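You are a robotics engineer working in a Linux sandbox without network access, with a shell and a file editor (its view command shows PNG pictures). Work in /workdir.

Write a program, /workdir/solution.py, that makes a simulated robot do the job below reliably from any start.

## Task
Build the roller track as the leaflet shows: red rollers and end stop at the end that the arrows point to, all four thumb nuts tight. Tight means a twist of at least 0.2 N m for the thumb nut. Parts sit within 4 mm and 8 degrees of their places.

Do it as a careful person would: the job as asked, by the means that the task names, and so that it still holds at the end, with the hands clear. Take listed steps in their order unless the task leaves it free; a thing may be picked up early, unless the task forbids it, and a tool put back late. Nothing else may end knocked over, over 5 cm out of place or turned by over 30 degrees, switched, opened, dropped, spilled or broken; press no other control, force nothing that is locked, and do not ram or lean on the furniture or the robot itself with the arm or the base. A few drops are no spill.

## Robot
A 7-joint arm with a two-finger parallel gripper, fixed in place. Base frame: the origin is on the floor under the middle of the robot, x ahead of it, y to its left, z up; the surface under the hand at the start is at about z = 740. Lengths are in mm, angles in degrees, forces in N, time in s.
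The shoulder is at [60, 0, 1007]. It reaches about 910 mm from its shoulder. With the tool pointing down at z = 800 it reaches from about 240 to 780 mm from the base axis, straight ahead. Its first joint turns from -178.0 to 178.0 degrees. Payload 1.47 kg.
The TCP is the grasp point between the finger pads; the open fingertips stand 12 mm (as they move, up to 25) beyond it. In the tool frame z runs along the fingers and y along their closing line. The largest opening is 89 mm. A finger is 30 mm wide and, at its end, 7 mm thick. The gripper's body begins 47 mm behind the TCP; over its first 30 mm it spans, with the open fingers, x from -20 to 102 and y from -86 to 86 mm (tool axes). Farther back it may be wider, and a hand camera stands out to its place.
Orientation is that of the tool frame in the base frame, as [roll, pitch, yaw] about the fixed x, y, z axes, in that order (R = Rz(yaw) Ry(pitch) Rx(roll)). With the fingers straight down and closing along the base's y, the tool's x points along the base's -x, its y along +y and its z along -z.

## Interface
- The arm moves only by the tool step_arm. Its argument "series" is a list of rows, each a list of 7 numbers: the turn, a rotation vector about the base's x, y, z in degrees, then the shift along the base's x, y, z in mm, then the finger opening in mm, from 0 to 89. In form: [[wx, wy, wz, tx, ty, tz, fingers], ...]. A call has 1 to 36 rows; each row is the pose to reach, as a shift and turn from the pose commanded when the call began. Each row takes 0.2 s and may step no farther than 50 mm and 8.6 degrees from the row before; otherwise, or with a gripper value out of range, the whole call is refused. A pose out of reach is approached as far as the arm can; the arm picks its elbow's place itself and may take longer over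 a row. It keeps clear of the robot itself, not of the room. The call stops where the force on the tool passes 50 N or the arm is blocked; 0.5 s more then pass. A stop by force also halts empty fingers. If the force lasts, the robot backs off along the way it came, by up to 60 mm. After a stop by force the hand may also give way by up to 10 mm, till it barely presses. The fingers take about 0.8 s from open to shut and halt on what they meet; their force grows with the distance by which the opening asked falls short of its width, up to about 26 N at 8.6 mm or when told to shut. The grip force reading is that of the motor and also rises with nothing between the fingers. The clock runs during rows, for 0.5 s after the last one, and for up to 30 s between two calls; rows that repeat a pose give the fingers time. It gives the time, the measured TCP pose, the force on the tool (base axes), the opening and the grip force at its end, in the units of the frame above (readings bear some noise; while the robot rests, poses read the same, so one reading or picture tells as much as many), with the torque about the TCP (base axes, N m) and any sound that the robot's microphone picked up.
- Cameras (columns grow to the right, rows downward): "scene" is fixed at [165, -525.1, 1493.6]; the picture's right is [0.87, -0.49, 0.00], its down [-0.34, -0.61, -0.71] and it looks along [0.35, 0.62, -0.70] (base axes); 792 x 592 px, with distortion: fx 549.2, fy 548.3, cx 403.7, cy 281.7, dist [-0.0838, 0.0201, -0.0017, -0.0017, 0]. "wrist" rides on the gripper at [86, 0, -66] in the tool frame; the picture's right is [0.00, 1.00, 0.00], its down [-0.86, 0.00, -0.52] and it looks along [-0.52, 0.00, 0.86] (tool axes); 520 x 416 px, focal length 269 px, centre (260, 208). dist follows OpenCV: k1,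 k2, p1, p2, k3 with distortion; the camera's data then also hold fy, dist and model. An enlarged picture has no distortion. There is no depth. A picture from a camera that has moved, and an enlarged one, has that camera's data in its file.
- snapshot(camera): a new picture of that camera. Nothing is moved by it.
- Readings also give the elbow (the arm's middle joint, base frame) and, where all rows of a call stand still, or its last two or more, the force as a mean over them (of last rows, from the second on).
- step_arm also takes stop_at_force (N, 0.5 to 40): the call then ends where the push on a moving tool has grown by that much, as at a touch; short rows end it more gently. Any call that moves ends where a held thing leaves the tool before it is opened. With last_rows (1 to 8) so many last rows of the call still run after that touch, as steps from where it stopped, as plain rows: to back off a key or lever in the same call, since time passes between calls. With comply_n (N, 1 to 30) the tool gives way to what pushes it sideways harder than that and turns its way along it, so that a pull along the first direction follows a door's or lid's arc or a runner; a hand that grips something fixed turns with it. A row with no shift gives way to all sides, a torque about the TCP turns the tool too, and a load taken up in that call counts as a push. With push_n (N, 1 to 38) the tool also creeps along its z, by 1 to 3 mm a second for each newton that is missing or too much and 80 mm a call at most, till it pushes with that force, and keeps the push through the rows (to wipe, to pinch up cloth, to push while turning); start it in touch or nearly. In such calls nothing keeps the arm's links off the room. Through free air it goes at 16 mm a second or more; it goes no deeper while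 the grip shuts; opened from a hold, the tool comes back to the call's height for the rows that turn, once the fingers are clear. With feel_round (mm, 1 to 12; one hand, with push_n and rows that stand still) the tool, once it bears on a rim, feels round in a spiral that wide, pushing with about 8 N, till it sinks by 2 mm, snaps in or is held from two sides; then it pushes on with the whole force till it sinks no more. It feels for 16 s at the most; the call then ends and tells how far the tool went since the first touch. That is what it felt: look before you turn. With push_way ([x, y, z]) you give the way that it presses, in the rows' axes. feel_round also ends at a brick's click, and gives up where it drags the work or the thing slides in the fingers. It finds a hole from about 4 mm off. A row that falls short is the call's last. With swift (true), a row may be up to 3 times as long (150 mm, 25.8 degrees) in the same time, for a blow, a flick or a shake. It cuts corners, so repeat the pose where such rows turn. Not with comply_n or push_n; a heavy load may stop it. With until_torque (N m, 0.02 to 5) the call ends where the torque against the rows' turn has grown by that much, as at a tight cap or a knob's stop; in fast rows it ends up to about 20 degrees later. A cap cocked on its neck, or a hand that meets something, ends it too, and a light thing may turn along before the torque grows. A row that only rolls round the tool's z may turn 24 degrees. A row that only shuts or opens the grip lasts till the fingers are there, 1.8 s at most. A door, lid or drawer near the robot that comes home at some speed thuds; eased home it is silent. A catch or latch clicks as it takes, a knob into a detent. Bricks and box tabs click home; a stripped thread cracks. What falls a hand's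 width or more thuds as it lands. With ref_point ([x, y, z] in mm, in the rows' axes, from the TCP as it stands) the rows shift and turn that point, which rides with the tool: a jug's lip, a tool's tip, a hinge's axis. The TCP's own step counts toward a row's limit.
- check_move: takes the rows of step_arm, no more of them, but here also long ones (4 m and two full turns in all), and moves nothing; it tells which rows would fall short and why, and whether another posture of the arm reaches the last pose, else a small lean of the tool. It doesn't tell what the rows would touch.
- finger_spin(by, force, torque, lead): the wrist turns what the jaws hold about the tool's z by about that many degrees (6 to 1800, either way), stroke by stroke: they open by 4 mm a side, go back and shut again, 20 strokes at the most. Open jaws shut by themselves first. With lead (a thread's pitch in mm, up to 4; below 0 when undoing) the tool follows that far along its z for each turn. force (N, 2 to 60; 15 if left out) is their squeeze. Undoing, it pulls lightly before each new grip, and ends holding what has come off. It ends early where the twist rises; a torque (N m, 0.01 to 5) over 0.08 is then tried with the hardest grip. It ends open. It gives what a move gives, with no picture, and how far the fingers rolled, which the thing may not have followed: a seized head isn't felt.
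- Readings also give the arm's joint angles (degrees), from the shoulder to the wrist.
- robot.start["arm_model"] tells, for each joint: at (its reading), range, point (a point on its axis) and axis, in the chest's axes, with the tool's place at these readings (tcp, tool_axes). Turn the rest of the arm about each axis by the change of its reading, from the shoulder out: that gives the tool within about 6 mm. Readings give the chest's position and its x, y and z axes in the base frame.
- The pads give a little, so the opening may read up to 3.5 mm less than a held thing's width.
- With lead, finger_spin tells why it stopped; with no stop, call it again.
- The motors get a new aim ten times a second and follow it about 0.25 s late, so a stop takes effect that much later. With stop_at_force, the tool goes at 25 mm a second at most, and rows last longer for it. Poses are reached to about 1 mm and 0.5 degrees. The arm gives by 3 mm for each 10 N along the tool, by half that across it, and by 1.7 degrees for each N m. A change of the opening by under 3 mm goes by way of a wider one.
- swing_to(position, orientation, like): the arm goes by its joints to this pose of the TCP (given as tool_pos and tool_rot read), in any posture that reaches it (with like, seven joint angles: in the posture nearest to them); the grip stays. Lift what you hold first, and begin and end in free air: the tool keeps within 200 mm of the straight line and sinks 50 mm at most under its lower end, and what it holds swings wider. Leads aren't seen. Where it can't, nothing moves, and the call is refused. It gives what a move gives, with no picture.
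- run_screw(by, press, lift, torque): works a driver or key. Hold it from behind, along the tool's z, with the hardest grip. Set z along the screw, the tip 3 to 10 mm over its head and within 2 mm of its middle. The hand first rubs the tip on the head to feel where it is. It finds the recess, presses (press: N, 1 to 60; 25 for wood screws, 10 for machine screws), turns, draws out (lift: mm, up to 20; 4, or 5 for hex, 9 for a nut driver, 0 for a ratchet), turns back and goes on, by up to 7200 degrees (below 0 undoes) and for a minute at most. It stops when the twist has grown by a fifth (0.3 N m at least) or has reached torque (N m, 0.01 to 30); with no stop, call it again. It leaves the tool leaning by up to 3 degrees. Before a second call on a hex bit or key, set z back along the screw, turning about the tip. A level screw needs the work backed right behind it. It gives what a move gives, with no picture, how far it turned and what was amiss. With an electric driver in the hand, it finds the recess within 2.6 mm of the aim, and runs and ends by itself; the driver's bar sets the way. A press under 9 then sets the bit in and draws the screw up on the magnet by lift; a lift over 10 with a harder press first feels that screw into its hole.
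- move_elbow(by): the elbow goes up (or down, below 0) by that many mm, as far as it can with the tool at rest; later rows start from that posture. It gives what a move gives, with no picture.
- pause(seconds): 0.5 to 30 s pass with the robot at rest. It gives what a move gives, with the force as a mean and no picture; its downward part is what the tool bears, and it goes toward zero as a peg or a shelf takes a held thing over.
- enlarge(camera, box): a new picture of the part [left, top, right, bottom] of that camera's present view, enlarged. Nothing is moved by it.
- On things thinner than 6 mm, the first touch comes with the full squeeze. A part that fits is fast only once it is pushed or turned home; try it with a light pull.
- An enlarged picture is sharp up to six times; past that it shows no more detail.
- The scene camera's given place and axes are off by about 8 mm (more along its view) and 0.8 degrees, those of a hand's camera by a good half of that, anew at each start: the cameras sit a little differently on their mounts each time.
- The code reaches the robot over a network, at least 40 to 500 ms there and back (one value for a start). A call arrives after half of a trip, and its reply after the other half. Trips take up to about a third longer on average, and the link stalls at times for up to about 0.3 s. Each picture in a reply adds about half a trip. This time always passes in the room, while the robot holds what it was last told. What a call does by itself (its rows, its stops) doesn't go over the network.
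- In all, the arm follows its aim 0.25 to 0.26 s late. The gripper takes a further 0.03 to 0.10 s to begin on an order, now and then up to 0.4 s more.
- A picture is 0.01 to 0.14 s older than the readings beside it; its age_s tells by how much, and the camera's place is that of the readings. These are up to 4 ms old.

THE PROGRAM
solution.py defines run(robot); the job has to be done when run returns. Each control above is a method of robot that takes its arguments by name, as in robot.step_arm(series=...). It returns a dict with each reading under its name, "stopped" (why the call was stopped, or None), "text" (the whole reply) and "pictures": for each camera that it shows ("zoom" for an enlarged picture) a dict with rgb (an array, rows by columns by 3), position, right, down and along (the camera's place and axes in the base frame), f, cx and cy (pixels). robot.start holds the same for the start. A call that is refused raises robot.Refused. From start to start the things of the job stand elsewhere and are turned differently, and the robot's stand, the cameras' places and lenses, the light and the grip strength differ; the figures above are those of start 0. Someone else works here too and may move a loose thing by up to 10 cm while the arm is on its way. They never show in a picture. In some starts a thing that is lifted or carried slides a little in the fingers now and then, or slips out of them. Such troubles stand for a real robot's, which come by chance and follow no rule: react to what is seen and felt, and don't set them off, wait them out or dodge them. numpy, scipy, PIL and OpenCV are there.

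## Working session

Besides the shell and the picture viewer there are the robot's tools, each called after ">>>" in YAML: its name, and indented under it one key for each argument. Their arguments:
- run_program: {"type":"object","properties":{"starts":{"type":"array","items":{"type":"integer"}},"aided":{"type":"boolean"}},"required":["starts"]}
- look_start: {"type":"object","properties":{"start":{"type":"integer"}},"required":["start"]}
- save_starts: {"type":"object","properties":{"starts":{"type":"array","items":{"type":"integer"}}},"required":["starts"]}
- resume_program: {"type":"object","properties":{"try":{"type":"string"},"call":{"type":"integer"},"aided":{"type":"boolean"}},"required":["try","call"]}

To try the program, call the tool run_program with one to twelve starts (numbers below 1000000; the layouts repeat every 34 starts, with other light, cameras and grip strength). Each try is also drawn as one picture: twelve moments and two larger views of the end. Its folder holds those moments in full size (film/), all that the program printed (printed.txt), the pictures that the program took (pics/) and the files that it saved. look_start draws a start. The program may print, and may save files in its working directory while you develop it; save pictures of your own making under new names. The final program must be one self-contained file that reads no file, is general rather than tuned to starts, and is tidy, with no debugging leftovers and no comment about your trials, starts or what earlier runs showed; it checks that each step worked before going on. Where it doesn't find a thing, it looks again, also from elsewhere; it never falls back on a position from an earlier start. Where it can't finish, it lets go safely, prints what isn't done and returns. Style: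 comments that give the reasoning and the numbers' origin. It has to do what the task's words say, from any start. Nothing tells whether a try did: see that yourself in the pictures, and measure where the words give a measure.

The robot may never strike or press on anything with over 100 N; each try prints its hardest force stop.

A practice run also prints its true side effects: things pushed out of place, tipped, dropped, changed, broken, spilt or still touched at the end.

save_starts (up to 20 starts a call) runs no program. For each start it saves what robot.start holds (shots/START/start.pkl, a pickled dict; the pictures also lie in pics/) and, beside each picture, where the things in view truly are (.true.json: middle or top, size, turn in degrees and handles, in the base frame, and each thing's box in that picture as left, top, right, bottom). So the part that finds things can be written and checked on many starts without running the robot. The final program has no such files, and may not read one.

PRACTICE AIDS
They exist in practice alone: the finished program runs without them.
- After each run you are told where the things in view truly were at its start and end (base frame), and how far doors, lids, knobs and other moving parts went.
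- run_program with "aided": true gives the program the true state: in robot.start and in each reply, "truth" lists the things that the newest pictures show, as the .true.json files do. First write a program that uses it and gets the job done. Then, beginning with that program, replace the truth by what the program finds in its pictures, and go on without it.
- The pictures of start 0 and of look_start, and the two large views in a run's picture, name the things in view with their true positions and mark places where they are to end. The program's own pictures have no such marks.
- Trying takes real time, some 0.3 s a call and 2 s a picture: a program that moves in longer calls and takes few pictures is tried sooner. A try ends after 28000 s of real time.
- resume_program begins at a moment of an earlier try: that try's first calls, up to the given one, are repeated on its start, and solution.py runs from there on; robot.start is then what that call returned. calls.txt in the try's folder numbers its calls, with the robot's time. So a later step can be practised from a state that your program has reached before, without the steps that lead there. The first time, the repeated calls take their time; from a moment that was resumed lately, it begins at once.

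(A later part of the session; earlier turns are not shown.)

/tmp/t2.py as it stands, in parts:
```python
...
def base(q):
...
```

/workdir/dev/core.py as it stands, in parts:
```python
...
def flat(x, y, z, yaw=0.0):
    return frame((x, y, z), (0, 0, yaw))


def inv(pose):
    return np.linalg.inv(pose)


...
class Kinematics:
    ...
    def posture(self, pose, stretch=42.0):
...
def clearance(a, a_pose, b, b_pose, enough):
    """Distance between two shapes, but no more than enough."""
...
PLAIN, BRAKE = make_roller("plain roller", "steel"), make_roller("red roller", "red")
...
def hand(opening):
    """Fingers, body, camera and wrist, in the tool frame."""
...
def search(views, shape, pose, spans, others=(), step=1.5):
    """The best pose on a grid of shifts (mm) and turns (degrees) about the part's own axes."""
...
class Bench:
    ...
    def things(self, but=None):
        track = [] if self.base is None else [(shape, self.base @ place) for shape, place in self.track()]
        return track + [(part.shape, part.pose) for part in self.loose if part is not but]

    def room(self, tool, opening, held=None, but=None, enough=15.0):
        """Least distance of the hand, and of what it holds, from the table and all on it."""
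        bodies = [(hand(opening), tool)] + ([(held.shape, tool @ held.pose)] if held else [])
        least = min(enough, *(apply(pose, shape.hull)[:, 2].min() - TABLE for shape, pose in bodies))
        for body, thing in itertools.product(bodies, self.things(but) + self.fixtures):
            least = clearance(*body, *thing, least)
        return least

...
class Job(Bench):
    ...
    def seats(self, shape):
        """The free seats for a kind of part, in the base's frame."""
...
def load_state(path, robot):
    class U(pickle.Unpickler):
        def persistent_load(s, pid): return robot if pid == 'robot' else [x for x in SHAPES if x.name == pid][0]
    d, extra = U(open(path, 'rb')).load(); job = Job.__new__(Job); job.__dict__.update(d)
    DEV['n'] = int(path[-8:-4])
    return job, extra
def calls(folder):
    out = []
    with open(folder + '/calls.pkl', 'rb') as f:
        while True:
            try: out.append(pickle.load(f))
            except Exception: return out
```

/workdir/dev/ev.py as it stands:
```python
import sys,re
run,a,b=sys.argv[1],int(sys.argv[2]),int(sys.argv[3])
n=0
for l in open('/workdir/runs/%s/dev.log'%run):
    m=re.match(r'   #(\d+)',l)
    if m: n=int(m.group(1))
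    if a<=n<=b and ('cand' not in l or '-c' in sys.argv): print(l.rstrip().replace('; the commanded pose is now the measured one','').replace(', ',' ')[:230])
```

```bash
cd /workdir && python3 dev/ev.py 012_start4 251 312
```

```text
   #251 step_ [-0.0 -0.0 0.0 -0.0 0.3 -17.9 38.0] t 440.60 [470.1 67.6 768.9] [-179.8 0.1 -74.8] F [-0.1 -0.2 -0.6] g 37.80 0.00
   #252 step_ [0.0 0.0 0.0 0.0 0.0 0.0 0.0] t 442.00 [469.8 67.6 768.7] [-179.8 0.1 -74.8] F [-0.3 0.0 0.2] g 25.00 27.50
   #253 step_ [-0.0 -0.0 -0.0 0.0 0.0 16.0 0.0] t 443.20 [469.9 68.3 785.0] [-179.8 0.1 -74.8] F [0.9 0.3 -0.2] g 25.00 27.90
travel 80 0 [716.73  30.48 849.02] 138.58
   #254 step_ [0.0 -0.0 -0.0 0.0 0.0 64.4 0.0] t 445.00 [469.5 68.2 849.3] [-179.8 0.1 -74.8] F [0.6 0.0 -0.4] g 25.00 28.20
   #255 swing  t 450.20 [716.8 30.0 848.7] [-179.6 0.1 138.5] F [0.3 0.2 0.0] g 25.00 27.50
measure (0.86 1.00 1.00) slid [-0.82 -0.17  0.22] [ 0.01 -0.27  0.  ] base 0.66 [-0.8  -0.51 -0.17] -0.01 err [nan nan nan nan]
   #257 step_ [-0.2 -0.2 -0.0 -1.4 1.3 -11.4 0.0] t 453.00 [715.8 31.4 838.4] [-179.6 0.1 138.5] F [1.2 0.4 -0.2] g 25.00 28.20
measure (0.81 1.00 1.00) slid [-0.13 -0.02 -0.14] [ 0.01  0.03 -0.  ] base 0.68 [-0.97 -0.65  0.05] -0.04 err [nan nan nan nan]
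   #259 step_ [0.0 0.0 -0.0 -0.2 0.2 0.4 0.0] t 455.60 [715.4 32.2 838.2] [-179.6 0.1 138.5] F [-0.1 0.7 -0.6] g 25.00 27.70
   #260 step_ [0.0 0.0 0.0 0.0 0.0 -16.0 0.0] t 457.40 [715.3 31.0 831.2] [-179.7 0.1 138.5] F [0.1 0.9 0.6] g 25.00 27.60 stopped in row 5: the force
lower 6.17 [0.1 0.9 0.6] [0.05 -0.06 0.0] [-0.78 -0.61 -6.17]
   #261 step_ [-0.0 -0.0 -0.0 0.0 0.0 -0.8 0.0] t 458.60 [715.3 31.0 831.2] [-179.7 0.2 138.5] F [1.7 -1.3 -0.4] g 25.00 27.80
   #262 step_ [-0.0 -0.0 -170.0 2.0 -2.1 -0.6 0.0] t 463.80 [717.3 29.6 830.4] [-179.9 0.2 -31.7] F [1.7 -0.2 3.0] g 25.00 27.80
   #263 step_ [0.0 -0.0 0.0 0.0 0.0 2.5 0.0] t 464.80 [717.3 29.6 830.4] [-179.9 0.2 -31.7] F [3.3 -0.1 -2.0] g 25.00 27.20
   #264 step_ [0.0 0.0 0.0 0.0 0.0 0.0 0.0] t 466.40 [717.3 29.6 830.4] [-179.9 0.2 -31.7] F [3.6 0.9 -1.1] g 25.00 28.20
   #265 step_ [0.0 -0.0 0.0 0.0 0.0 -2.0 0.0] t 467.40 [717.2 29.6 830.4] [-179.9 0.2 -31.7] F [3.2 -0.7 0.1] g 25.00 28.00
thread 170 1.33
   #266 step_ [0.0 -0.0 0.0 0.0 0.0 7.8 0.0] t 468.40 [717.3 29.6 830.4] [-179.9 0.2 -31.7] F [8.2 -0.1 -8.5] g 25.00 28.00
travel 80 0 [715.79  31.04 848.94] 138.58
   #267 step_ [0.0 -0.0 0.0 0.0 0.0 10.8 0.0] t 469.60 [713.9 31.0 830.5] [179.6 1.0 -31.6] F [6.3 1.1 -22.2] g 25.00 27.80
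   #268 swing  t 473.70 [713.5 32.2 841.0] [-179.6 0.1 138.6] F [-0.7 -0.6 -2.2] g 25.00 28.30
measure (0.88 1.00 1.00) slid [-0.56  0.08  0.51] [-0.01  0.13  0.  ] base 0.15 [-0.49  0.04  0.44] 0.22 err [nan nan nan nan]
   #270 step_ [0.1 0.1 0.2 -0.6 1.0 -11.0 0.0] t 476.60 [715.3 32.1 838.0] [-179.8 0.3 138.6] F [0.1 -0.5 0.0] g 25.00 27.80
measure (0.86 1.00 1.00) slid [-0.03  0.02  0.03] [-0.    0.22  0.  ] base 0.24 [ 0.65 -0.28 -0.51] -0.40 err [nan nan nan nan]
   #272 step_ [0.1 0.2 -0.6 0.6 -1.6 -1.0 0.0] t 478.50 [715.4 30.2 836.4] [-179.9 -0.2 138.0] F [0.0 -0.2 -0.4] g 25.00 28.00
measure (0.85 1.00 1.00) slid [-0.04  0.01 -0.02] [-0.    0.06  0.  ] base 0.22 [ 0.   -0.22 -0.1 ] -0.29 err [nan nan nan nan]
   #274 step_ [0.0 0.1 0.1 -0.1 0.7 0.4 0.0] t 480.50 [715.4 30.1 837.6] [-179.9 -0.2 138.1] F [0.4 0.1 -0.4] g 25.00 27.70
   #275 step_ [0.0 0.0 0.0 0.0 0.0 -16.0 0.0] t 482.40 [715.9 30.7 833.1] [-179.9 -0.2 138.1] F [-0.7 -0.4 1.9] g 25.00 28.00 stopped in row 5: the force
lower 8.73 [-0.7 -0.4 1.9] [0.02 0.04 0.02] [-0.46 -0.26 -8.73]
   #276 step_ [0.0 -0.0 0.0 0.0 0.0 -0.8 0.0] t 483.40 [716.0 30.7 833.1] [-179.9 -0.2 138.1] F [-1.0 -0.1 0.3] g 25.00 27.40
   #277 step_ [0.0 -0.0 -170.0 2.7 -2.7 -0.6 0.0] t 488.60 [719.5 29.3 833.1] [-179.7 -0.1 -31.6] F [-0.8 0.3 -1.5] g 25.00 28.20
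   #278 step_ [-0.0 -0.0 -0.0 0.0 0.0 2.5 0.0] t 489.60 [718.9 28.5 834.8] [-179.7 -0.1 -31.5] F [-0.5 -0.4 0.1] g 25.00 27.50
   #279 step_ [0.0 0.0 0.0 0.0 0.0 0.0 0.0] t 491.20 [719.0 28.5 834.7] [-179.7 -0.1 -31.5] F [0.5 0.1 0.1] g 25.00 28.10
   #280 step_ [-0.0 -0.0 -0.0 0.0 0.0 -2.0 0.0] t 492.20 [718.8 28.5 833.1] [-179.7 -0.1 -31.5] F [-0.2 0.8 0.4] g 25.00 27.70
thread 170 0.62
   #281 step_ [-0.0 -0.0 -0.0 0.0 0.0 5.3 0.0] t 493.20 [718.6 28.3 838.0] [-179.7 -0.1 -31.5] F [0.8 -0.5 -1.0] g 25.00 28.20
travel 80 0 [715.55  31.41 848.43] 138.58
   #282 step_ [-0.0 -0.0 -0.0 0.0 0.0 11.0 0.0] t 494.70 [718.2 28.4 848.4] [-179.7 -0.1 -31.5] F [-0.7 0.2 -0.6] g 25.00 27.70
   #283 swing  t 498.80 [715.9 31.8 848.1] [-179.7 0.1 138.6] F [0.6 0.7 -0.4] g 25.00 27.70
measure (0.88 1.00 1.00) slid [-0.1  -0.01 -0.04] [-0.    0.06  0.  ] base 0.24 [ 0.67 -0.3  -0.63] -0.30 err [nan nan nan nan]
   #285 step_ [0.0 0.0 -0.3 0.1 -0.9 -11.6 0.0] t 501.40 [715.5 30.3 836.6] [-179.7 0.1 138.5] F [0.9 0.4 -0.4] g 25.00 27.70
measure (0.86 1.00 1.00) slid [-0.02  0.01 -0.01] [-0.   0.1  0. ] base 0.24 [ 0.25 -0.55 -0.12] -0.27 err [nan nan nan nan]
   #287 step_ [0.1 0.1 0.0 -0.3 0.4 0.5 0.0] t 503.80 [715.3 30.4 837.0] [-179.8 -0.4 138.5] F [0.2 -1.2 -0.5] g 25.00 28.30
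   #288 step_ [0.0 0.0 0.0 0.0 0.0 -16.0 0.0] t 505.70 [715.9 30.9 832.7] [-179.8 -0.4 138.5] F [0.4 -0.5 1.0] g 25.00 27.80 stopped in row 6: the force
lower 8.31 [0.4 -0.5 1.0] [0.01 0.03 -0.01] [-0.45  0.31 -8.31]
   #289 step_ [0.0 -0.0 -0.0 0.0 0.0 -0.8 0.0] t 506.80 [716.0 30.9 832.7] [-179.8 -0.4 138.5] F [0.8 -0.2 1.4] g 25.00 27.20
   #290 step_ [0.0 -0.0 -170.0 2.7 -2.8 -0.6 0.0] t 512.00 [718.0 28.0 832.7] [180.0 -0.3 -31.9] F [-0.6 0.2 3.0] g 25.00 27.50
   #291 step_ [0.0 -0.0 -0.0 0.0 0.0 2.5 0.0] t 513.00 [717.5 28.0 832.7] [179.9 -0.2 -31.8] F [0.6 0.3 -0.4] g 25.00 28.00
   #292 step_ [0.0 0.0 0.0 0.0 0.0 0.0 0.0] t 514.60 [718.0 28.0 834.2] [180.0 -0.3 -31.7] F [-0.6 -0.8 -1.0] g 25.00 28.10
   #293 step_ [0.0 -0.0 -0.0 0.0 0.0 -2.0 0.0] t 515.60 [718.2 27.9 832.8] [180.0 -0.3 -31.7] F [0.6 -0.7 1.0] g 25.00 28.20
thread 170 0.28
   #294 step_ [0.0 0.0 -0.0 0.0 0.0 5.7 0.0] t 516.60 [717.6 28.0 837.9] [180.0 -0.3 -31.7] F [0.7 0.2 -0.1] g 25.00 27.60
travel 80 0 [715.52  31.44 848.47] 138.58
   #295 step_ [-0.0 0.0 -0.0 0.0 0.0 11.0 0.0] t 518.00 [718.2 27.8 848.1] [179.9 -0.3 -31.7] F [-0.1 0.0 -0.9] g 25.00 27.60
   #296 swing  t 522.10 [715.4 30.8 848.9] [-179.9 -0.2 138.5] F [0.4 -0.2 -0.1] g 25.00 27.60
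measure (0.88 1.00 1.00) slid [-0.1  -0.03 -0.  ] [ 0.    0.07 -0.  ] base 0.25 [ 0.35 -0.3  -0.73] -0.25 err [nan nan nan nan]
   #298 step_ [0.0 0.1 -0.2 -0.0 -0.5 -11.7 0.0] t 524.90 [715.9 30.7 836.7] [-179.9 -0.3 138.5] F [-0.9 0.0 0.3] g 25.00 27.60
measure (0.86 1.00 1.00) slid [ 0.01 -0.   -0.01] [ 0.    0.01 -0.  ] base 0.24 [ 0.28 -0.2  -0.47] -0.28 err [nan nan nan nan]
   #300 step_ [0.0 0.0 -0.0 0.1 0.0 0.3 0.0] t 527.00 [715.9 30.8 837.2] [-179.9 -0.2 138.5] F [0.3 -0.5 -0.1] g 25.00 27.50
   #301 step_ [0.0 0.0 0.0 0.0 0.0 -16.0 0.0] t 528.90 [716.0 30.8 833.0] [-179.9 -0.3 138.5] F [-0.7 0.2 1.2] g 25.00 27.80 stopped in row 6: the force
lower 8.94 [-0.7 0.2 1.2] [-0.01 0.0 0.02] [-0.33  0.11 -8.94]
   #302 step_ [-0.0 -0.0 -0.0 0.0 0.0 -0.8 0.0] t 530.00 [715.6 30.5 833.0] [-180.0 -0.2 138.5] F [0.8 0.2 1.9] g 25.00 27.90
   #303 step_ [-0.0 0.0 -170.0 3.1 -2.9 -0.6 0.0] t 535.20 [718.8 27.9 832.7] [-179.8 -0.4 -31.9] F [0.3 0.9 3.5] g 25.00 27.90
   #304 step_ [0.0 0.0 -0.0 0.0 0.0 2.5 0.0] t 536.40 [718.2 28.0 834.1] [-179.8 -0.4 -31.8] F [-0.1 -0.3 -0.4] g 25.00 27.90
   #305 step_ [0.0 0.0 0.0 0.0 0.0 0.0 0.0] t 538.00 [718.4 28.0 834.6] [-179.8 -0.4 -31.8] F [-0.1 -0.3 -0.9] g 25.00 27.40
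   #306 step_ [0.0 0.0 -0.0 0.0 0.0 -2.0 0.0] t 539.00 [718.5 27.8 832.9] [-179.7 -0.4 -31.8] F [-0.2 -0.5 0.8] g 25.00 28.00
thread 170 0.61
   #307 step_ [-0.0 0.0 -0.0 0.0 0.0 5.1 0.0] t 540.00 [718.2 27.8 838.3] [-179.7 -0.4 -31.8] F [-0.4 0.1 -0.9] g 25.00 27.70
TROUBLE the thumb nut does not go in
measure (0.87 1.00 1.00) slid [-0.04 -0.    0.06] [ 0.    0.22 -0.  ] base 0.43 [-1.76  0.35 -0.33] 0.10 err [nan nan nan nan]
travel 80 0 [472.08  67.9  848.43] -0.00
   #310 step_ [-0.0 -0.0 -0.0 0.0 0.0 11.3 0.0] t 542.90 [718.0 27.6 848.3] [-179.8 -0.3 -31.8] F [-0.1 0.4 -0.7] g 25.00 28.00
   #311 swing  t 545.20 [471.8 67.6 849.1] [-179.9 -0.3 0.2] F [-0.2 0.6 0.2] g 25.00 27.90
   #312 step_ [0.0 -0.0 -0.0 0.0 0.0 -86.3 0.0] t 549.70 [472.0 68.1 767.7] [-179.9 -0.3 0.1] F [-0.7 0.1 1.7] g 25.00 27.90 stopped in row 18: the force
```

```bash
cd /workdir && python3 dev/ev.py 012_start13 182 200 | cut -c1-200; echo ...; python3 dev/ev.py 012_start13 274 300 | cut -c1-200;  echo; for s in 9 8 10; do grep -B1 'TROUBLE.*not where' runs/012_start$s/dev.log | grep check; done
```

```text
   #183 step_ [0.0 -0.0 -0.0 0.0 0.0 9.3 27.0] t 271.10 [677.9 33.0 844.1] [-179.9 -0.2 3.1] F [-0.3 0.1 0.1] g 26.60 0.10
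   #184 swing  t 273.80 [741.2 -235.3 847.1] [-175.0 0.2 -75.7] F [0.9 0.2 -0.9] g 26.60 0.10
check plain roller 0.51 1.00 1.00 moved [-0.39 -0.15  0.18] [ 0.  -0.   0.2] err [ 0.  -0.7  0.1 -0.5]
grasp 1.67 34 [ 0.    1.81 20.73] [  0.     7.85 179.83]
   #186 step_ [0.0 0.0 0.2 7.9 -4.1 -45.6 34.0] t 276.80 [747.7 -239.0 801.9] [-175.0 0.2 -75.7] F [0.5 -0.3 -0.5] g 33.40 0.00
check plain roller 0.57 1.00 1.00 moved [-0.22  0.13  0.18] [ 0.   -0.    0.18] err [-0.  -0.9  0.3 -0.3]
   #188 step_ [0.0 0.0 0.2 1.7 0.2 -21.1 34.0] t 278.60 [749.1 -239.6 780.0] [-174.9 0.2 -75.2] F [-0.4 0.0 0.8] g 33.40 0.00
   #189 step_ [0.0 0.0 0.0 0.0 0.0 0.0 0.0] t 280.60 [749.2 -239.5 780.0] [-174.9 0.2 -75.2] F [-0.4 -0.4 2.0] g 21.60 27.50
   #190 step_ [0.0 0.0 -0.0 0.0 0.0 16.0 0.0] t 281.70 [750.9 -240.2 795.2] [-175.0 0.2 -75.2] F [0.4 0.5 -0.4] g 21.60 28.50
TROUBLE the plain roller can't be seated as it is held
measure (0.33 0.72 1.00) slid [ 3.08  0.35 -2.55] [ 0.   -2.03 -0.28] base 0.91 [-0.03  0.14  0.  ] 0.07 err [ 1.   3.2 -2.4 -0.4]
travel 80 0 [ 733.03 -234.54  854.43] -74.94
   #193 step_ [0.0 0.0 -0.0 -9.4 3.3 59.3 0.0] t 283.70 [741.3 -234.4 853.8] [-175.1 0.3 -75.2] F [-0.3 -0.5 -1.1] g 21.60 27.30
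   #194 swing  t 284.60 [733.3 -234.6 854.7] [-180.0 -2.1 -75.1] F [0.5 0.0 -0.3] g 21.60 27.80
   #195 step_ [0.0 0.0 0.0 18.9 -6.6 -77.5 0.0] t 288.60 [748.6 -239.9 786.8] [180.0 -1.9 -75.1] F [-0.5 -0.6 0.0] g 21.60 27.80 out of reach approached as far as the arm can: row 17 (row 17: the arm 
   #196 step_ [0.0 0.0 0.0 0.0 0.0 0.0 29.0] t 289.60 [748.6 -239.9 786.8] [180.0 -1.9 -75.1] F [0.0 -0.3 -0.6] g 28.50 0.20
   #197 step_ [0.0 0.0 0.0 0.0 0.0 98.6 29.0] t 290.80 [747.2 -239.4 815.5] [-179.9 -2.0 -75.1] F [1.0 -0.7 -0.4] g 28.50 0.00 out of reach approached as far as the arm can: row 3 (row 3: the arm is s
   #198 step_ [0.0 0.0 0.0 0.0 0.0 0.0 89.0] t 292.20 [747.0 -239.5 816.1] [-179.9 -2.0 -75.1] F [0.4 0.5 0.5] g 88.60 0.00
travel 80 0 [ 480.46 -330.   1128.58] -0.00
   #200 step_ [0.0 0.0 0.0 0.0 0.0 0.0 89.0] t 293.20 [747.0 -239.5 816.1] [-179.9 -2.0 -75.1] F [0.5 -0.8 0.8] g 88.60 0.10
...
   #274 step_ [0.0 0.0 -0.0 0.0 0.0 63.1 0.0] t 403.20 [474.8 45.1 848.8] [180.0 0.2 -90.2] F [-1.3 0.3 -0.8] g 26.10 28.30
   #275 swing  t 408.60 [720.1 121.7 848.3] [-179.9 0.4 153.1] F [0.0 0.3 0.0] g 26.10 27.60
measure (0.93 1.00 1.00) slid [-0.08  0.26  0.43] [-0.01  0.18 -0.  ] base 0.60 [-1.48 -0.47 -0.49] -0.12 err [nan nan nan nan]
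   #277 step_ [0.1 0.2 -0.1 -0.3 1.6 -11.6 0.0] t 410.90 [719.9 121.9 835.3] [-179.9 -0.1 153.0] F [0.2 0.5 -0.5] g 26.10 28.10
measure (0.89 1.00 1.00) slid [0.03 0.02 0.06] [0.   0.09 0.  ] base 0.59 [-1.47 -0.47 -0.38] -0.16 err [nan nan nan nan]
   #279 step_ [0.0 0.1 -0.0 0.1 -0.0 0.0 0.0] t 412.90 [719.9 121.8 836.7] [-179.9 0.0 153.0] F [0.2 -0.1 -0.4] g 26.10 27.80
   #280 step_ [0.0 0.0 0.0 0.0 0.0 -16.0 0.0] t 414.40 [719.8 121.4 831.5] [-179.8 -0.1 153.0] F [-1.0 -0.7 0.1] g 26.10 27.40 stopped in row 4: the force
lower 7.76 [-1.0 -0.7 0.1] [-0.02 0.07 -0.01] [-0.17 -1.12 -7.76]
   #281 step_ [-0.0 0.0 -0.0 0.0 0.0 -0.8 0.0] t 415.30 [719.8 121.4 831.5] [-179.8 -0.1 153.0] F [-1.1 -2.1 1.8] g 26.10 27.90
   #282 step_ [0.0 0.0 -170.0 1.0 -0.5 -0.6 0.0] t 420.40 [721.8 120.5 830.9] [180.0 -0.1 -17.2] F [0.5 -3.5 0.1] g 26.10 28.30
   #283 step_ [0.0 -0.0 0.0 0.0 0.0 2.5 0.0] t 421.20 [721.8 120.6 830.9] [179.9 -0.1 -17.4] F [-0.3 -3.4 -1.6] g 26.10 27.90
   #284 step_ [0.0 0.0 0.0 0.0 0.0 0.0 0.0] t 422.60 [721.8 120.6 830.9] [180.0 -0.1 -17.4] F [0.6 -4.1 -1.2] g 26.10 27.80
   #285 step_ [0.0 -0.0 0.0 0.0 0.0 -2.0 0.0] t 423.40 [721.8 120.6 830.9] [179.9 -0.1 -17.4] F [-0.7 -4.3 0.1] g 26.10 28.00
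thread 170 1.56
   #286 step_ [0.0 0.0 0.0 0.0 0.0 6.2 0.0] t 424.10 [721.8 120.6 830.9] [179.9 -0.1 -17.5] F [4.8 -3.1 -8.4] g 26.10 28.50
travel 80 0 [720.49 121.16 847.81] 153.08
   #287 step_ [0.0 0.0 -0.0 0.0 0.0 11.0 0.0] t 425.40 [718.3 122.3 831.1] [179.7 0.6 -17.4] F [4.4 -0.6 -21.0] g 26.10 28.10
   #288 swing  t 429.30 [716.4 123.0 832.2] [-179.4 -0.9 152.8] F [-2.2 2.7 -20.3] g 26.10 27.80
measure (0.90 1.00 1.00) slid [-0.05  0.02  0.15] [-0.    0.38 -0.  ] base 0.16 [-0.23 -0.44 -0.21] 0.05 err [nan nan nan nan]
   #290 step_ [0.2 0.3 0.1 -0.4 0.2 -11.0 0.0] t 431.80 [716.4 123.0 832.3] [-179.6 -1.0 153.2] F [-3.0 0.0 -5.2] g 26.10 27.90 stopped in row 2: the force
TROUBLE met something over the seat
measure (0.90 1.00 1.00) slid [ 0.01 -0.01  0.03] [ 0.    0.32 -0.  ] base 0.15 [-0.12 -0.27 -0.18] -0.07 err [nan nan nan nan]
travel 80 0 [474.94  42.58 847.64] 0.00
   #293 step_ [0.0 -0.0 0.0 0.0 0.0 15.4 0.0] t 434.20 [713.0 124.0 833.3] [-179.4 -1.6 153.3] F [2.6 2.4 -23.3] g 26.10 27.50
   #294 swing  t 436.60 [617.4 89.9 864.1] [179.1 -0.5 76.3] F [0.6 -0.9 0.4] g 0.00 21.00 stops so far: 1 the hardest at 50 N stopped: the force on the tool passed its limit at 50 N (the readings are
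Traceback (most recent call last):
  File "/workdir/dev/core.py" line 1232 in mount
    self.put(seat)
    ~~~~~~~~^^^^^^
  File "/workdir/dev/core.py" line 1167 in put
    turned seated = self.offer(seat)
                     ~~~~~~~~~~^^^^^^
  File "/workdir/dev/core.py" line 1092 in offer
    raise Trouble("met something over the seat")
core.Trouble: met something over the seat

During handling of the above exception another exception occurred:

Traceback (most recent call last):
  File "solution.py" line 10 in run
    job.build()
    ~~~~~~~~~^^
  File "/workdir/dev/core.py" line 1243 in build
    if not self.mount(shapes):
           ~~~~~~~~~~^^^^^^^^
  File "/workdir/dev/core.py" line 1237 in mount
    self.recover()
    ~~~~~~~~~~~~^^
  File "/workdir/dev/core.py" line 1212 in recover
    self.travel(tool)
    ~~~~~~~~~~~^^^^^^
  File "/workdir/dev/core.py" line 854 in travel
    raise Trouble("stopped on the way")
core.Trouble: stopped on the way


check plain roller 0.32 0.92 1.00 moved [1.16 0.18 0.07] [0.   0.   0.32] err [-1.3  3.8 -7.8  0.8]
check plain roller 0.32 0.85 1.00 moved [ 1.33 -0.24  0.07] [ 0.   -0.    0.75] err [ 0.4  4.2 -7.7 -0.1]
check red roller 0.11 0.54 1.00 moved [-2.57  7.35  0.  ] [0.   0.   0.01] err [ -92.6 -151.9   -8.    33.7]
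check guide bar 0.12 0.00 0.76 moved [ 3.01  0.65 -0.  ] [0.   0.   0.87] err [ 51.2 -24.3   0.1   1.8]
check notched rail 0.34 0.87 0.83 moved [ 9.57 -4.43 -0.22] [ 0.    0.   -0.42] err [ 12.9 -49.1  -0.5   0.7]
```

```bash
cd /workdir && cat > dev/moves.py <<'E'
import sys; sys.path.insert(0,'/workdir/dev')
from core import *
# grasp force dips and in-hand slides over a batch
import glob,re
for run in sorted(glob.glob('/workdir/runs/%s_start*'%sys.argv[1])):
    n=0; part=''
    for l in open(run+'/dev.log'):
        m=re.match(r'   #(\d+)',l)
        if m:
            n=int(m.group(1))
            g=re.search(r' g (\S+) (\S+)',l); w,f=float(g.group(1)),float(g.group(2))
            if ', 0.0] t' in l and w>5 and f<17: print(run[14:],n,part,'weak grip',w,f)
        if l.startswith('====='): part=l[6:].strip()
        if l.startswith('measure'):
            v=re.findall(r'\[([^\]]*)\]',l); s=np.array(v[0].split(),float); t=np.array(v[1].split(),float)
            if np.abs(s).max()>2.5 or np.abs(t).max()>2.5: print(run[14:],n,part,l.strip()[:170])
        if l.startswith('check'):
            v=re.findall(r'\[([^\]]*)\]',l); s=np.array(v[0].split(),float); t=np.array(v[1].split(),float)
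            if np.abs(s).max()>3.5 or np.abs(t).max()>3: print(run[14:],n,part,l.strip()[:170])
E
python3 dev/moves.py 012
```

```text
012_start1 350 17 tray sensor 341 measure (0.72 0.39 1.00) slid [ 0.01 -0.05 -0.6 ] [ 0.01 -3.82  0.  ] base 0.81 [ 0.15 -0.94  0.74] -0.30 err [-1.  -0.9 -1.3 33.2]
012_start10 24 0 notched rail 21 check notched rail 0.34 0.87 0.83 moved [ 9.57 -4.43 -0.22] [ 0.    0.   -0.42] err [ 12.9 -49.1  -0.5   0.7]
012_start11 350 17 tray sensor 341 measure (0.69 0.50 1.00) slid [-0.65 -0.4  -1.26] [ 0.04 -3.32  0.  ] base 0.81 [ 0.55 -1.28  0.19] -0.44 err [ -1.5  -0.7  -0.7 -15.4]
012_start13 190 9 plain roller 182 measure (0.33 0.72 1.00) slid [ 3.08  0.35 -2.55] [ 0.   -2.03 -0.28] base 0.91 [-0.03  0.14  0.  ] 0.07 err [ 1.   3.2 -2.4 -0.4]
012_start14 350 17 tray sensor 341 measure (0.74 0.56 1.00) slid [0.48 0.62 0.14] [-0.05 -3.72 -0.  ] base 0.78 [-0.83 -0.02  0.09] 0.12 err [ -0.4   0.   -0.2 -33.4]
012_start2 46 1 notched rail 38 weak grip 17.9 8.6
012_start4 344 12 thumb nut 322 measure (0.85 1.00 1.00) slid [ 2.31  0.02 -6.41] [-0.   -0.36  0.  ] base 0.48 [-0.97 -0.34 -0.21] -0.02 err [nan nan nan nan]
012_start5 94 4 red roller 92 check red roller 0.53 1.00 1.00 moved [-3.89 -0.52  0.07] [ 0.   -0.    1.15] err [ 0.7 -1.1  0.2  0. ]
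012_start5 148 7 red roller 146 check red roller 0.52 1.00 1.00 moved [-4.24 -0.67  0.08] [-0.   -0.    0.13] err [ 1.  -0.9  0.2 -0.1]
012_start5 429 17 tray sensor 420 measure (0.67 0.67 1.00) slid [-1.47  0.12 -1.11] [-0.   -2.66 -0.  ] base 0.76 [-0.8   0.1  -0.06] -0.13 err [-1.2  0.3 -1.8  9.5]
012_start5 483 17 tray sensor 474 measure (0.67 0.33 1.00) slid [-2.58  0.04 -1.7 ] [-0.   -2.14 -0.  ] base 0.75 [-1.09 -0.32  0.17] -0.51 err [ -2.    1.6  -2.7 -35.6]
012_start6 245 12 thumb nut 236 measure (0.87 1.00 1.00) slid [-2.66  0.12 -1.5 ] [-0.    0.53  0.  ] base 0.64 [-1.01 -0.28  0.09] 0.16 err [nan nan nan nan]
012_start6 350 17 tray sensor 341 measure (0.66 0.56 1.00) slid [-0.52 -0.53 -0.61] [ 0.05 -4.04  0.  ] base 0.78 [-1.34 -1.38  0.02] -0.15 err [-1.5  0.3 -0.9 28.3]
012_start7 104 4 red roller 94 measure (0.68 1.00 1.00) slid [ 2.63 -0.02 -1.21] [-0.   -0.83  0.17] base 0.68 [-0.69 -0.37 -0.02] -0.20 err [-0.6 -0.4 -1.3  0.4]
012_start7 184 8 plain roller 174 measure (0.55 0.74 1.00) slid [ 2.56  0.38 -1.38] [ 0.   -0.99 -0.02] base 0.74 [ 0.19 -0.37 -0.41] 0.08 err [-0.4 -0.7 -1.7  0.3]
012_start8 371 17 tray sensor 362 measure (0.73 0.44 1.00) slid [0.1  0.42 0.29] [-0.04 -3.82 -0.  ] base 0.80 [-2.44  0.75  0.45] -0.18 err [  0.9  -0.3   0.5 -29.9]
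012_start9 58 2 plain roller 56 check plain roller 0.41 1.00 1.00 moved [ 3.63 -2.06  0.02] [-0.    0.   -0.01] err [-0.9  2.7 -7.9  0.5]
012_start9 91 3 plain roller 89 check plain roller 0.41 1.00 1.00 moved [ 3.54 -2.76  0.1 ] [ 0.    0.   -0.98] err [ 0.4  2.9 -7.8 -0.9]
012_start9 160 6 red roller 158 check red roller 0.11 0.54 1.00 moved [-2.57  7.35  0.  ] [0.   0.   0.01] err [ -92.6 -151.9   -8.    33.7]
012_start9 173 6 red roller 172 check red roller 0.57 1.00 1.00 moved [-3.64 -0.22  0.15] [ 0.   -0.   -0.38] err [-0.5 -0.2  0.2  0.2]
012_start9 269 11 guide bar 261 weak grip 18.4 0.1
012_start9 283 11 guide bar 282 check guide bar 0.44 1.00 0.81 moved [-5.82 -0.47 -0.03] [0.   0.   0.03] err [6.4 6.  4.5 0.1]
012_start9 285 11 guide bar 282 check guide bar 0.36 1.00 0.79 moved [-6.57  1.45 -0.03] [-0.  0.  0.] err [12.7  3.8  4.5  0.1]
012_start9 291 11 guide bar 282 measure (0.50 0.95 0.86) slid [11.72 -0.12 -9.21] [0.01 1.46 0.14] base 0.80 [ 0.57 -0.45 -0.57] 0.07 err [ 5.1 -0.2 -4.7  0.1]
012_start9 327 11 guide bar 282 measure (0.52 0.94 0.86) slid [ 2.88  0.07 -0.4 ] [-0.    0.81  0.  ] base 0.81 [ 0.77 -0.73 -0.47] 0.07 err [ 4.4  4.5 -6.8 -0.2]
012_start9 351 11 guide bar 342 measure (0.41 0.96 0.75) slid [ 4.01  0.06 -3.22] [ 0.   -2.13 -0.44] base 0.80 [ 0.73 -0.55 -0.59] 0.07 err [ 6.  -0.8  1.  -0.5]
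012_start9 403 11 guide bar 400 check guide bar 0.36 1.00 0.84 moved [6.06 1.37 0.02] [-0. -0. -0.] err [-1.8  5.7  4.4  0.1]
012_start9 409 11 guide bar 400 measure (0.32 0.95 0.79) slid [ 3.    0.09 -1.83] [-0.01  0.91 -0.21] base 0.80 [ 0.58 -0.27 -0.49] 0.07 err [6.2 6.2 2.6 0.5]
012_start9 413 11 guide bar 400 measure (0.44 0.95 0.79) slid [ 4.    0.3  -2.76] [-0.01  0.94  0.12] base 0.81 [ 0.64 -0.52 -0.73] 0.07 err [ 5.3 10.8 -3.4 -0.1]
012_start9 415 11 guide bar 400 measure (0.47 0.96 0.83) slid [ 4.    0.15 -1.05] [-0.01  0.99  0.12] base 0.82 [ 0.82 -0.46 -0.48] 0.10 err [ 5.3 15.7 -3.5  0. ]
012_start9 421 11 guide bar 400 measure (0.49 0.95 0.86) slid [ 3.    0.06 -0.87] [-0.    0.38  0.  ] base 0.82 [ 0.91 -0.61 -0.43] 0.06 err [ 5.2 18.6 -4.1 -0.4]
012_start9 439 11 guide bar 400 measure (0.49 0.95 0.87) slid [ 3.01  0.13 -1.18] [-0.    0.71  0.09] base 0.81 [ 0.68 -0.44 -0.55] 0.03 err [ 5.8 23.1 -4.9 -0.2]
012_start9 441 11 guide bar 400 measure (0.50 0.95 0.89) slid [ 4.01  0.13 -1.16] [-0.    0.73  0.08] base 0.80 [ 0.95 -0.55 -0.7 ] 0.06 err [ 5.8 26.4 -6.  -0.1]
```

```bash
cd /workdir && python3 dev/ev.py 012_start9 266 270 | cut -c1-200; echo; python3 dev/ev.py 012_start10 42 52 | cut -c1-200; echo;  python3 dev/ev.py 012_start2 67 76 | cut -c1-200; python3 - <<'E'
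import sys; sys.path.insert(0,'/workdir/dev')
from core import *
for run,ns,name in (('012_start9',(264,271,275,277),'guide bar'),('012_start2',(43,49,53,55),'notched rail'),('012_start8',(215,222),'guide bar'),('012_start10',(23,),'notched rail')):
    c=calls('runs/'+run)
    print(run,[ (t['centre'],t['yaw'],t['tilt']) for t in c[0][2]['truth'] if t['name']==name])
    for n in ns:
        print('  ',n,c[n][0],[ (t['centre'],t['yaw'],t['tilt']) for t in c[n][2].get('truth',[]) if t['name']==name])
E
```

```text
   #266 step_ [-0.0 -0.0 0.0 0.3 -0.3 -27.5 30.0] t 486.20 [492.4 287.9 770.0] [179.8 0.0 -8.8] F [-0.1 0.5 -0.6] g 30.60 0.10
   #267 step_ [0.0 0.0 0.0 0.0 0.0 0.0 0.0] t 487.50 [492.5 287.9 770.2] [179.8 0.0 -8.8] F [-0.6 -0.3 1.1] g 18.10 23.80
   #268 step_ [0.0 0.0 -0.0 0.0 0.0 16.0 0.0] t 488.70 [492.1 288.0 786.6] [179.8 0.0 -8.8] F [-0.8 -0.1 -0.7] g 18.10 24.20
travel 80 0 [ 475.14 -111.79  849.93] -91.29
   #269 step_ [-0.0 0.0 -0.0 0.0 0.0 64.1 0.0] t 490.20 [493.6 287.3 850.1] [179.8 0.0 -8.8] F [-1.0 0.1 0.6] g 18.40 0.10
   #270 swing  t 491.30 [511.9 245.7 851.4] [179.1 -0.8 -15.9] F [7.2 -7.8 0.8] g 0.00 18.20 stopped: the held thing left the tool
TROUBLE stopped on the way

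   #42 step_ [0.0 0.0 0.0 0.0 0.0 0.0 0.0] t 98.60 [542.6 166.9 774.0] [-179.9 -0.1 -0.2] F [1.2 0.0 0.4] g 18.20 27.80
   #43 step_ [0.0 -0.0 -0.0 0.0 0.0 16.0 0.0] t 99.60 [543.0 166.8 789.9] [-180.0 -0.1 -0.2] F [0.1 -0.1 -1.7] g 18.20 28.00
travel 80 0 [697.28 -49.09 854.49] -89.85
   #44 step_ [0.0 -0.0 -0.0 0.0 0.0 65.1 0.0] t 100.90 [543.1 166.8 854.8] [-180.0 -0.1 -0.2] F [0.0 0.0 -1.4] g 18.20 28.70
   #45 swing  t 103.00 [697.8 -49.8 854.8] [-179.9 -0.1 -89.6] F [-0.6 -0.3 -1.5] g 18.20 27.80
measure (0.75 0.98 0.71) slid [0.19 0.29 0.34] [-0.02  0.35  0.19] base 0.71 [-0.07  0.09  0.12] 0.05 err [-0.4  0.5  0.1  0.4]
   #47 step_ [-0.4 -0.0 -0.1 -0.2 0.5 -11.2 0.0] t 104.50 [696.9 -48.5 843.4] [-179.8 -0.5 -90.1] F [-0.1 0.5 -2.7] g 18.20 28.00
measure (0.76 1.00 0.71) slid [ 0.39 -0.01  0.36] [ 0.   -0.2   0.05] base 0.71 [0.16 0.04 0.18] 0.04 err [0.2 0.3 0.2 0.1]
   #49 step_ [0.2 0.0 -0.1 -0.0 0.0 -0.3 0.0] t 105.70 [697.1 -48.4 843.6] [-179.8 -0.4 -90.0] F [-0.6 -0.1 -1.7] g 18.20 27.90
   #50 step_ [0.0 0.0 0.0 0.0 0.0 -63.0 0.0] t 107.80 [697.2 -48.8 826.6] [-179.8 -0.4 -90.0] F [-0.2 -0.3 -0.1] g 0.00 20.30 stopped in row 8: the held thing left the tool
lower 42.65 [-0.2 -0.3 -0.1] [0.0 0.01 0.01] [  0.46  -0.25 -42.65]
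   #51 step_ [0.0 -0.0 0.0 0.0 0.0 17.4 0.0] t 109.00 [697.1 -48.8 843.9] [-179.8 -0.4 -90.0] F [0.7 -0.2 0.0] g 0.00 20.50
travel 80 0 [696.99 -48.41 853.79] -90.09
   #52 step_ [0.0 -0.0 0.0 0.0 0.0 10.3 0.0] t 109.90 [697.6 -49.3 853.6] [-179.9 -0.4 -90.0] F [-0.6 -0.2 -0.4] g 0.00 20.30

   #67 step_ [0.0 0.0 0.0 0.0 0.0 66.2 0.0] t 155.50 [670.6 223.3 854.0] [179.9 -0.1 -16.0] F [-0.1 0.3 -1.6] g 17.90 28.10
   #68 swing  t 157.90 [629.3 16.1 855.7] [179.9 0.0 -88.8] F [0.4 0.0 -1.4] g 17.90 28.20
measure (0.84 0.99 0.70) slid [-0.45  0.06  0.87] [-0.   -0.07  0.01] base 0.67 [-0.11  0.18 -0.16] -0.07 err [ 1.1 -0.7 -0.2  0.3]
   #70 step_ [-0.1 0.0 -0.1 0.2 0.7 -12.3 0.0] t 160.60 [629.8 17.5 842.3] [179.8 0.0 -89.2] F [-0.1 -0.2 -2.6] g 17.90 27.50
measure (0.86 0.99 0.70) slid [0.01 0.01 0.  ] [ 0.    0.   -0.01] base 0.67 [-0.37 -0.11 -0.36] -0.08 err [ 0.2 -0.  -0.4 -0.1]
   #72 step_ [0.0 -0.0 -0.0 -0.3 0.3 -0.2 0.0] t 162.80 [629.8 17.4 842.4] [179.8 0.0 -89.2] F [-0.3 -0.3 -2.5] g 17.90 27.60
   #73 step_ [0.0 0.0 0.0 0.0 0.0 -63.0 0.0] t 167.50 [629.5 17.2 784.3] [179.8 -0.1 -89.3] F [-1.0 0.8 -1.8] g 17.90 27.90 stopped in row 18: the force
lower 0.63 [-1.0 0.8 -1.8] [-0.02 0.02 -0.02] [ 0.26 -0.2  -0.63]
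   #74 step_ [0.0 0.0 0.0 0.0 0.0 0.0 23.0] t 168.80 [629.8 17.2 784.7] [179.9 -0.1 -89.3] F [-0.2 0.7 -0.3] g 22.40 0.00
   #75 step_ [0.0 -0.0 0.0 0.0 0.0 45.0 23.0] t 170.40 [628.0 18.6 829.1] [179.9 -0.1 -89.2] F [-0.3 0.1 -0.3] g 22.40 0.00
seated (0.78 1.00 0.50) [ 0.35 -0.65 -0.18] [ 0.   -0.07 -0.23] err [ 0.3  0.4 -0.8 -0.2]
===== 2 plain roller 76
grasp 0.10 34 [-0.   -0.   20.64] [ -0.  -0. 180.]
travel 80 0 [ 459.16 -227.4   845.11] -101.04
012_start9 [([472.0, 229.0, 753.0], 0.0, 0), ([492.0, 288.0, 753.0], 171.0, 0)]
   264 step_arm [([569.0, -114.0, 794.0], -91.0, 0), ([492.0, 288.0, 753.0], 171.0, 0)]
   271 snapshot [([569.0, -114.0, 794.0], -91.0, 0), ([489.0, 259.0, 749.0], 173.0, 90)]
   275 snapshot [([569.0, -114.0, 794.0], -91.0, 0), ([489.0, 259.0, 749.0], 173.0, 90)]
   277 swing_to [([569.0, -114.0, 794.0], -91.0, 0), ([489.0, 259.0, 749.0], 173.0, 90)]
012_start2 [([582.0, 235.0, 755.0], -2.0, 0), ([662.0, 306.0, 755.0], 8.0, 0)]
   43 snapshot [([724.0, 19.0, 765.0], -89.0, 0), ([662.0, 306.0, 755.0], 8.0, 0)]
   49 snapshot [([724.0, 19.0, 765.0], -89.0, 0), ([670.0, 224.0, 755.0], -16.0, 0)]
   53 snapshot [([724.0, 19.0, 765.0], -89.0, 0), ([670.0, 224.0, 755.0], -16.0, 0)]
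   55 snapshot [([724.0, 19.0, 765.0], -89.0, 0), ([670.0, 224.0, 755.0], -16.0, 0)]
012_start8 [([553.0, 420.0, 753.0], -1.0, 0), ([632.0, 472.0, 753.0], 4.0, 0)]
   215 snapshot [([657.0, 111.0, 824.0], -83.0, 0), ([632.0, 472.0, 753.0], 4.0, 0)]
   222 swing_to [([658.0, 111.0, 794.0], -83.0, 0), ([632.0, 472.0, 753.0], 4.0, 0)]
012_start10 [([600.0, 170.0, 755.0], 0.0, 0), ([597.0, 215.0, 755.0], -1.0, 0)]
   23 snapshot [([600.0, 170.0, 755.0], 0.0, 0), ([597.0, 215.0, 755.0], -1.0, 0)]
```

```bash
cd /workdir && python3 - <<'E'
import sys; sys.path.insert(0,'/workdir/dev')
from core import *
import glob
class R: pass
job,_=load_state('runs/012_start13/state_0190.pkl',None)
held=job.held; print(held.pose)
for seat in job.seats(PLAIN):
  for yaw in (0,180):
    tool=job.base@seat@flat(0,0,0,yaw)@inv(held.pose)
    print(tool[:3,3], job.arm.kinematics.posture(tool,34), job.room(tool,27,enough=3), [(s.name,round(clearance(hand(27),tool,s,p,3),1)) for s,p in job.things() if clearance(hand(27),tool,s,p,3)<3])
ims=[]
for r,n in (('012_start1',351),('012_start8',372),('012_start5',430),('012_start6',246),('012_start7',275),('012_start13',191)):
    f=sorted(glob.glob('runs/%s/fit/*.jpg'%r)); f=min(f,key=lambda p:abs(int(p[-8:-4])-n))
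    ims.append(cv2.resize(cv2.imread(f)[230:500,240:540],None,fx=1.7,fy=1.7,interpolation=cv2.INTER_CUBIC))
cv2.imwrite('/tmp/z.png',np.vstack([np.hstack(ims[:3]),np.hstack(ims[3:])]))
E
python3 dev/ev.py 012_start5 428 460 | grep -v '#' | cut -c1-200
```

```text
[[-1.   -0.   -0.    0.48]
 [-0.    1.   -0.   -1.93]
 [ 0.    0.   -1.   20.96]
 [ 0.    0.    0.    1.  ]]
[680.78   1.54 792.27] None -0.11220707738693037 [('plain roller', np.float64(-0.1))]
[680.17  -2.36 792.27] [-0.2  40.56  0.   88.59 -0.02 51.06 -3.35] 0.4687219290352935 [('red roller', np.float64(0.5))]
measure (0.67 0.67 1.00) slid [-1.47  0.12 -1.11] [-0.   -2.66 -0.  ] base 0.76 [-0.8   0.1  -0.06] -0.13 err [-1.2  0.3 -1.8  9.5]
measure (0.66 0.61 1.00) slid [-0.71  0.02 -0.65] [ 0.01 -0.13  0.  ] base 0.75 [-0.87  0.12  0.34] -0.12 err [-2.1  0.1 -2.4  9.5]
lower 7.84 [-0.1 0.0 -0.2] [0.01 0.02 -0.05] [-0.41 -0.07 -7.83]
travel 125 0 [611.81  79.37 905.63] 0.54
measure (0.67 0.67 1.00) slid [0.48 0.03 0.31] [ 0.01 -0.23  0.  ] base 0.76 [-0.83  0.24  0.37] -0.18 err [-1.1 -0.1 -2.2  9.5]
measure (0.65 0.61 1.00) slid [ 0.31 -0.02  0.19] [ 0.01 -0.24  0.  ] base 0.75 [-1.02 -0.15  0.48] -0.19 err [-1.2 -0.  -1.7  9.5]
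lower 6.95 [-0.2 0.7 -1.0] [-0.02 -0.04 0.0] [-0.09  0.27 -6.95]
travel 125 0 [611.35  79.37 905.09] 0.54
measure (0.67 0.67 1.00) slid [-0.57  0.02 -0.46] [0.01 0.07 0.  ] base 0.77 [-0.91 -0.01  0.45] -0.30 err [-1.8  0.1 -2.2  9.5]
measure (0.66 0.67 1.00) slid [ 0.35 -0.02  0.3 ] [ 0.01 -0.01  0.  ] base 0.75 [-0.9   0.07  0.49] -0.29 err [-1.9 -0.4 -1.5  9.5]
lower 6.88 [0.0 0.3 0.5] [0.03 0.01 -0.01] [-0.52  0.17 -6.86]
travel 125 0 [611.53  79.39 905.25] 0.54
measure (0.67 0.67 1.00) slid [-0.61  0.02 -0.47] [0.01 0.07 0.  ] base 0.76 [-0.97 -0.05  0.44] -0.39 err [-2.1  0.1 -2.3  9.5]
measure (0.66 0.56 1.00) slid [0.54 0.02 0.39] [ 0.01 -0.    0.  ] base 0.75 [-0.98  0.37  0.28] -0.42 err [-1.3  0.3 -1.7  9. ]
lower 7.80 [-1.0 0.4 0.0] [0.01 0.03 0.0] [-0.83  0.01 -7.77]
TROUBLE the tray sensor does not go in
measure (0.66 0.61 1.00) slid [ 0.37 -0.    0.28] [ 0.01 -0.12  0.  ] base 0.75 [-1.07  0.01  0.52] -0.41 err [-1.4  0.4 -1.9  9. ]
travel 125 0 [428.71 -75.58 905.05] -0.00
```

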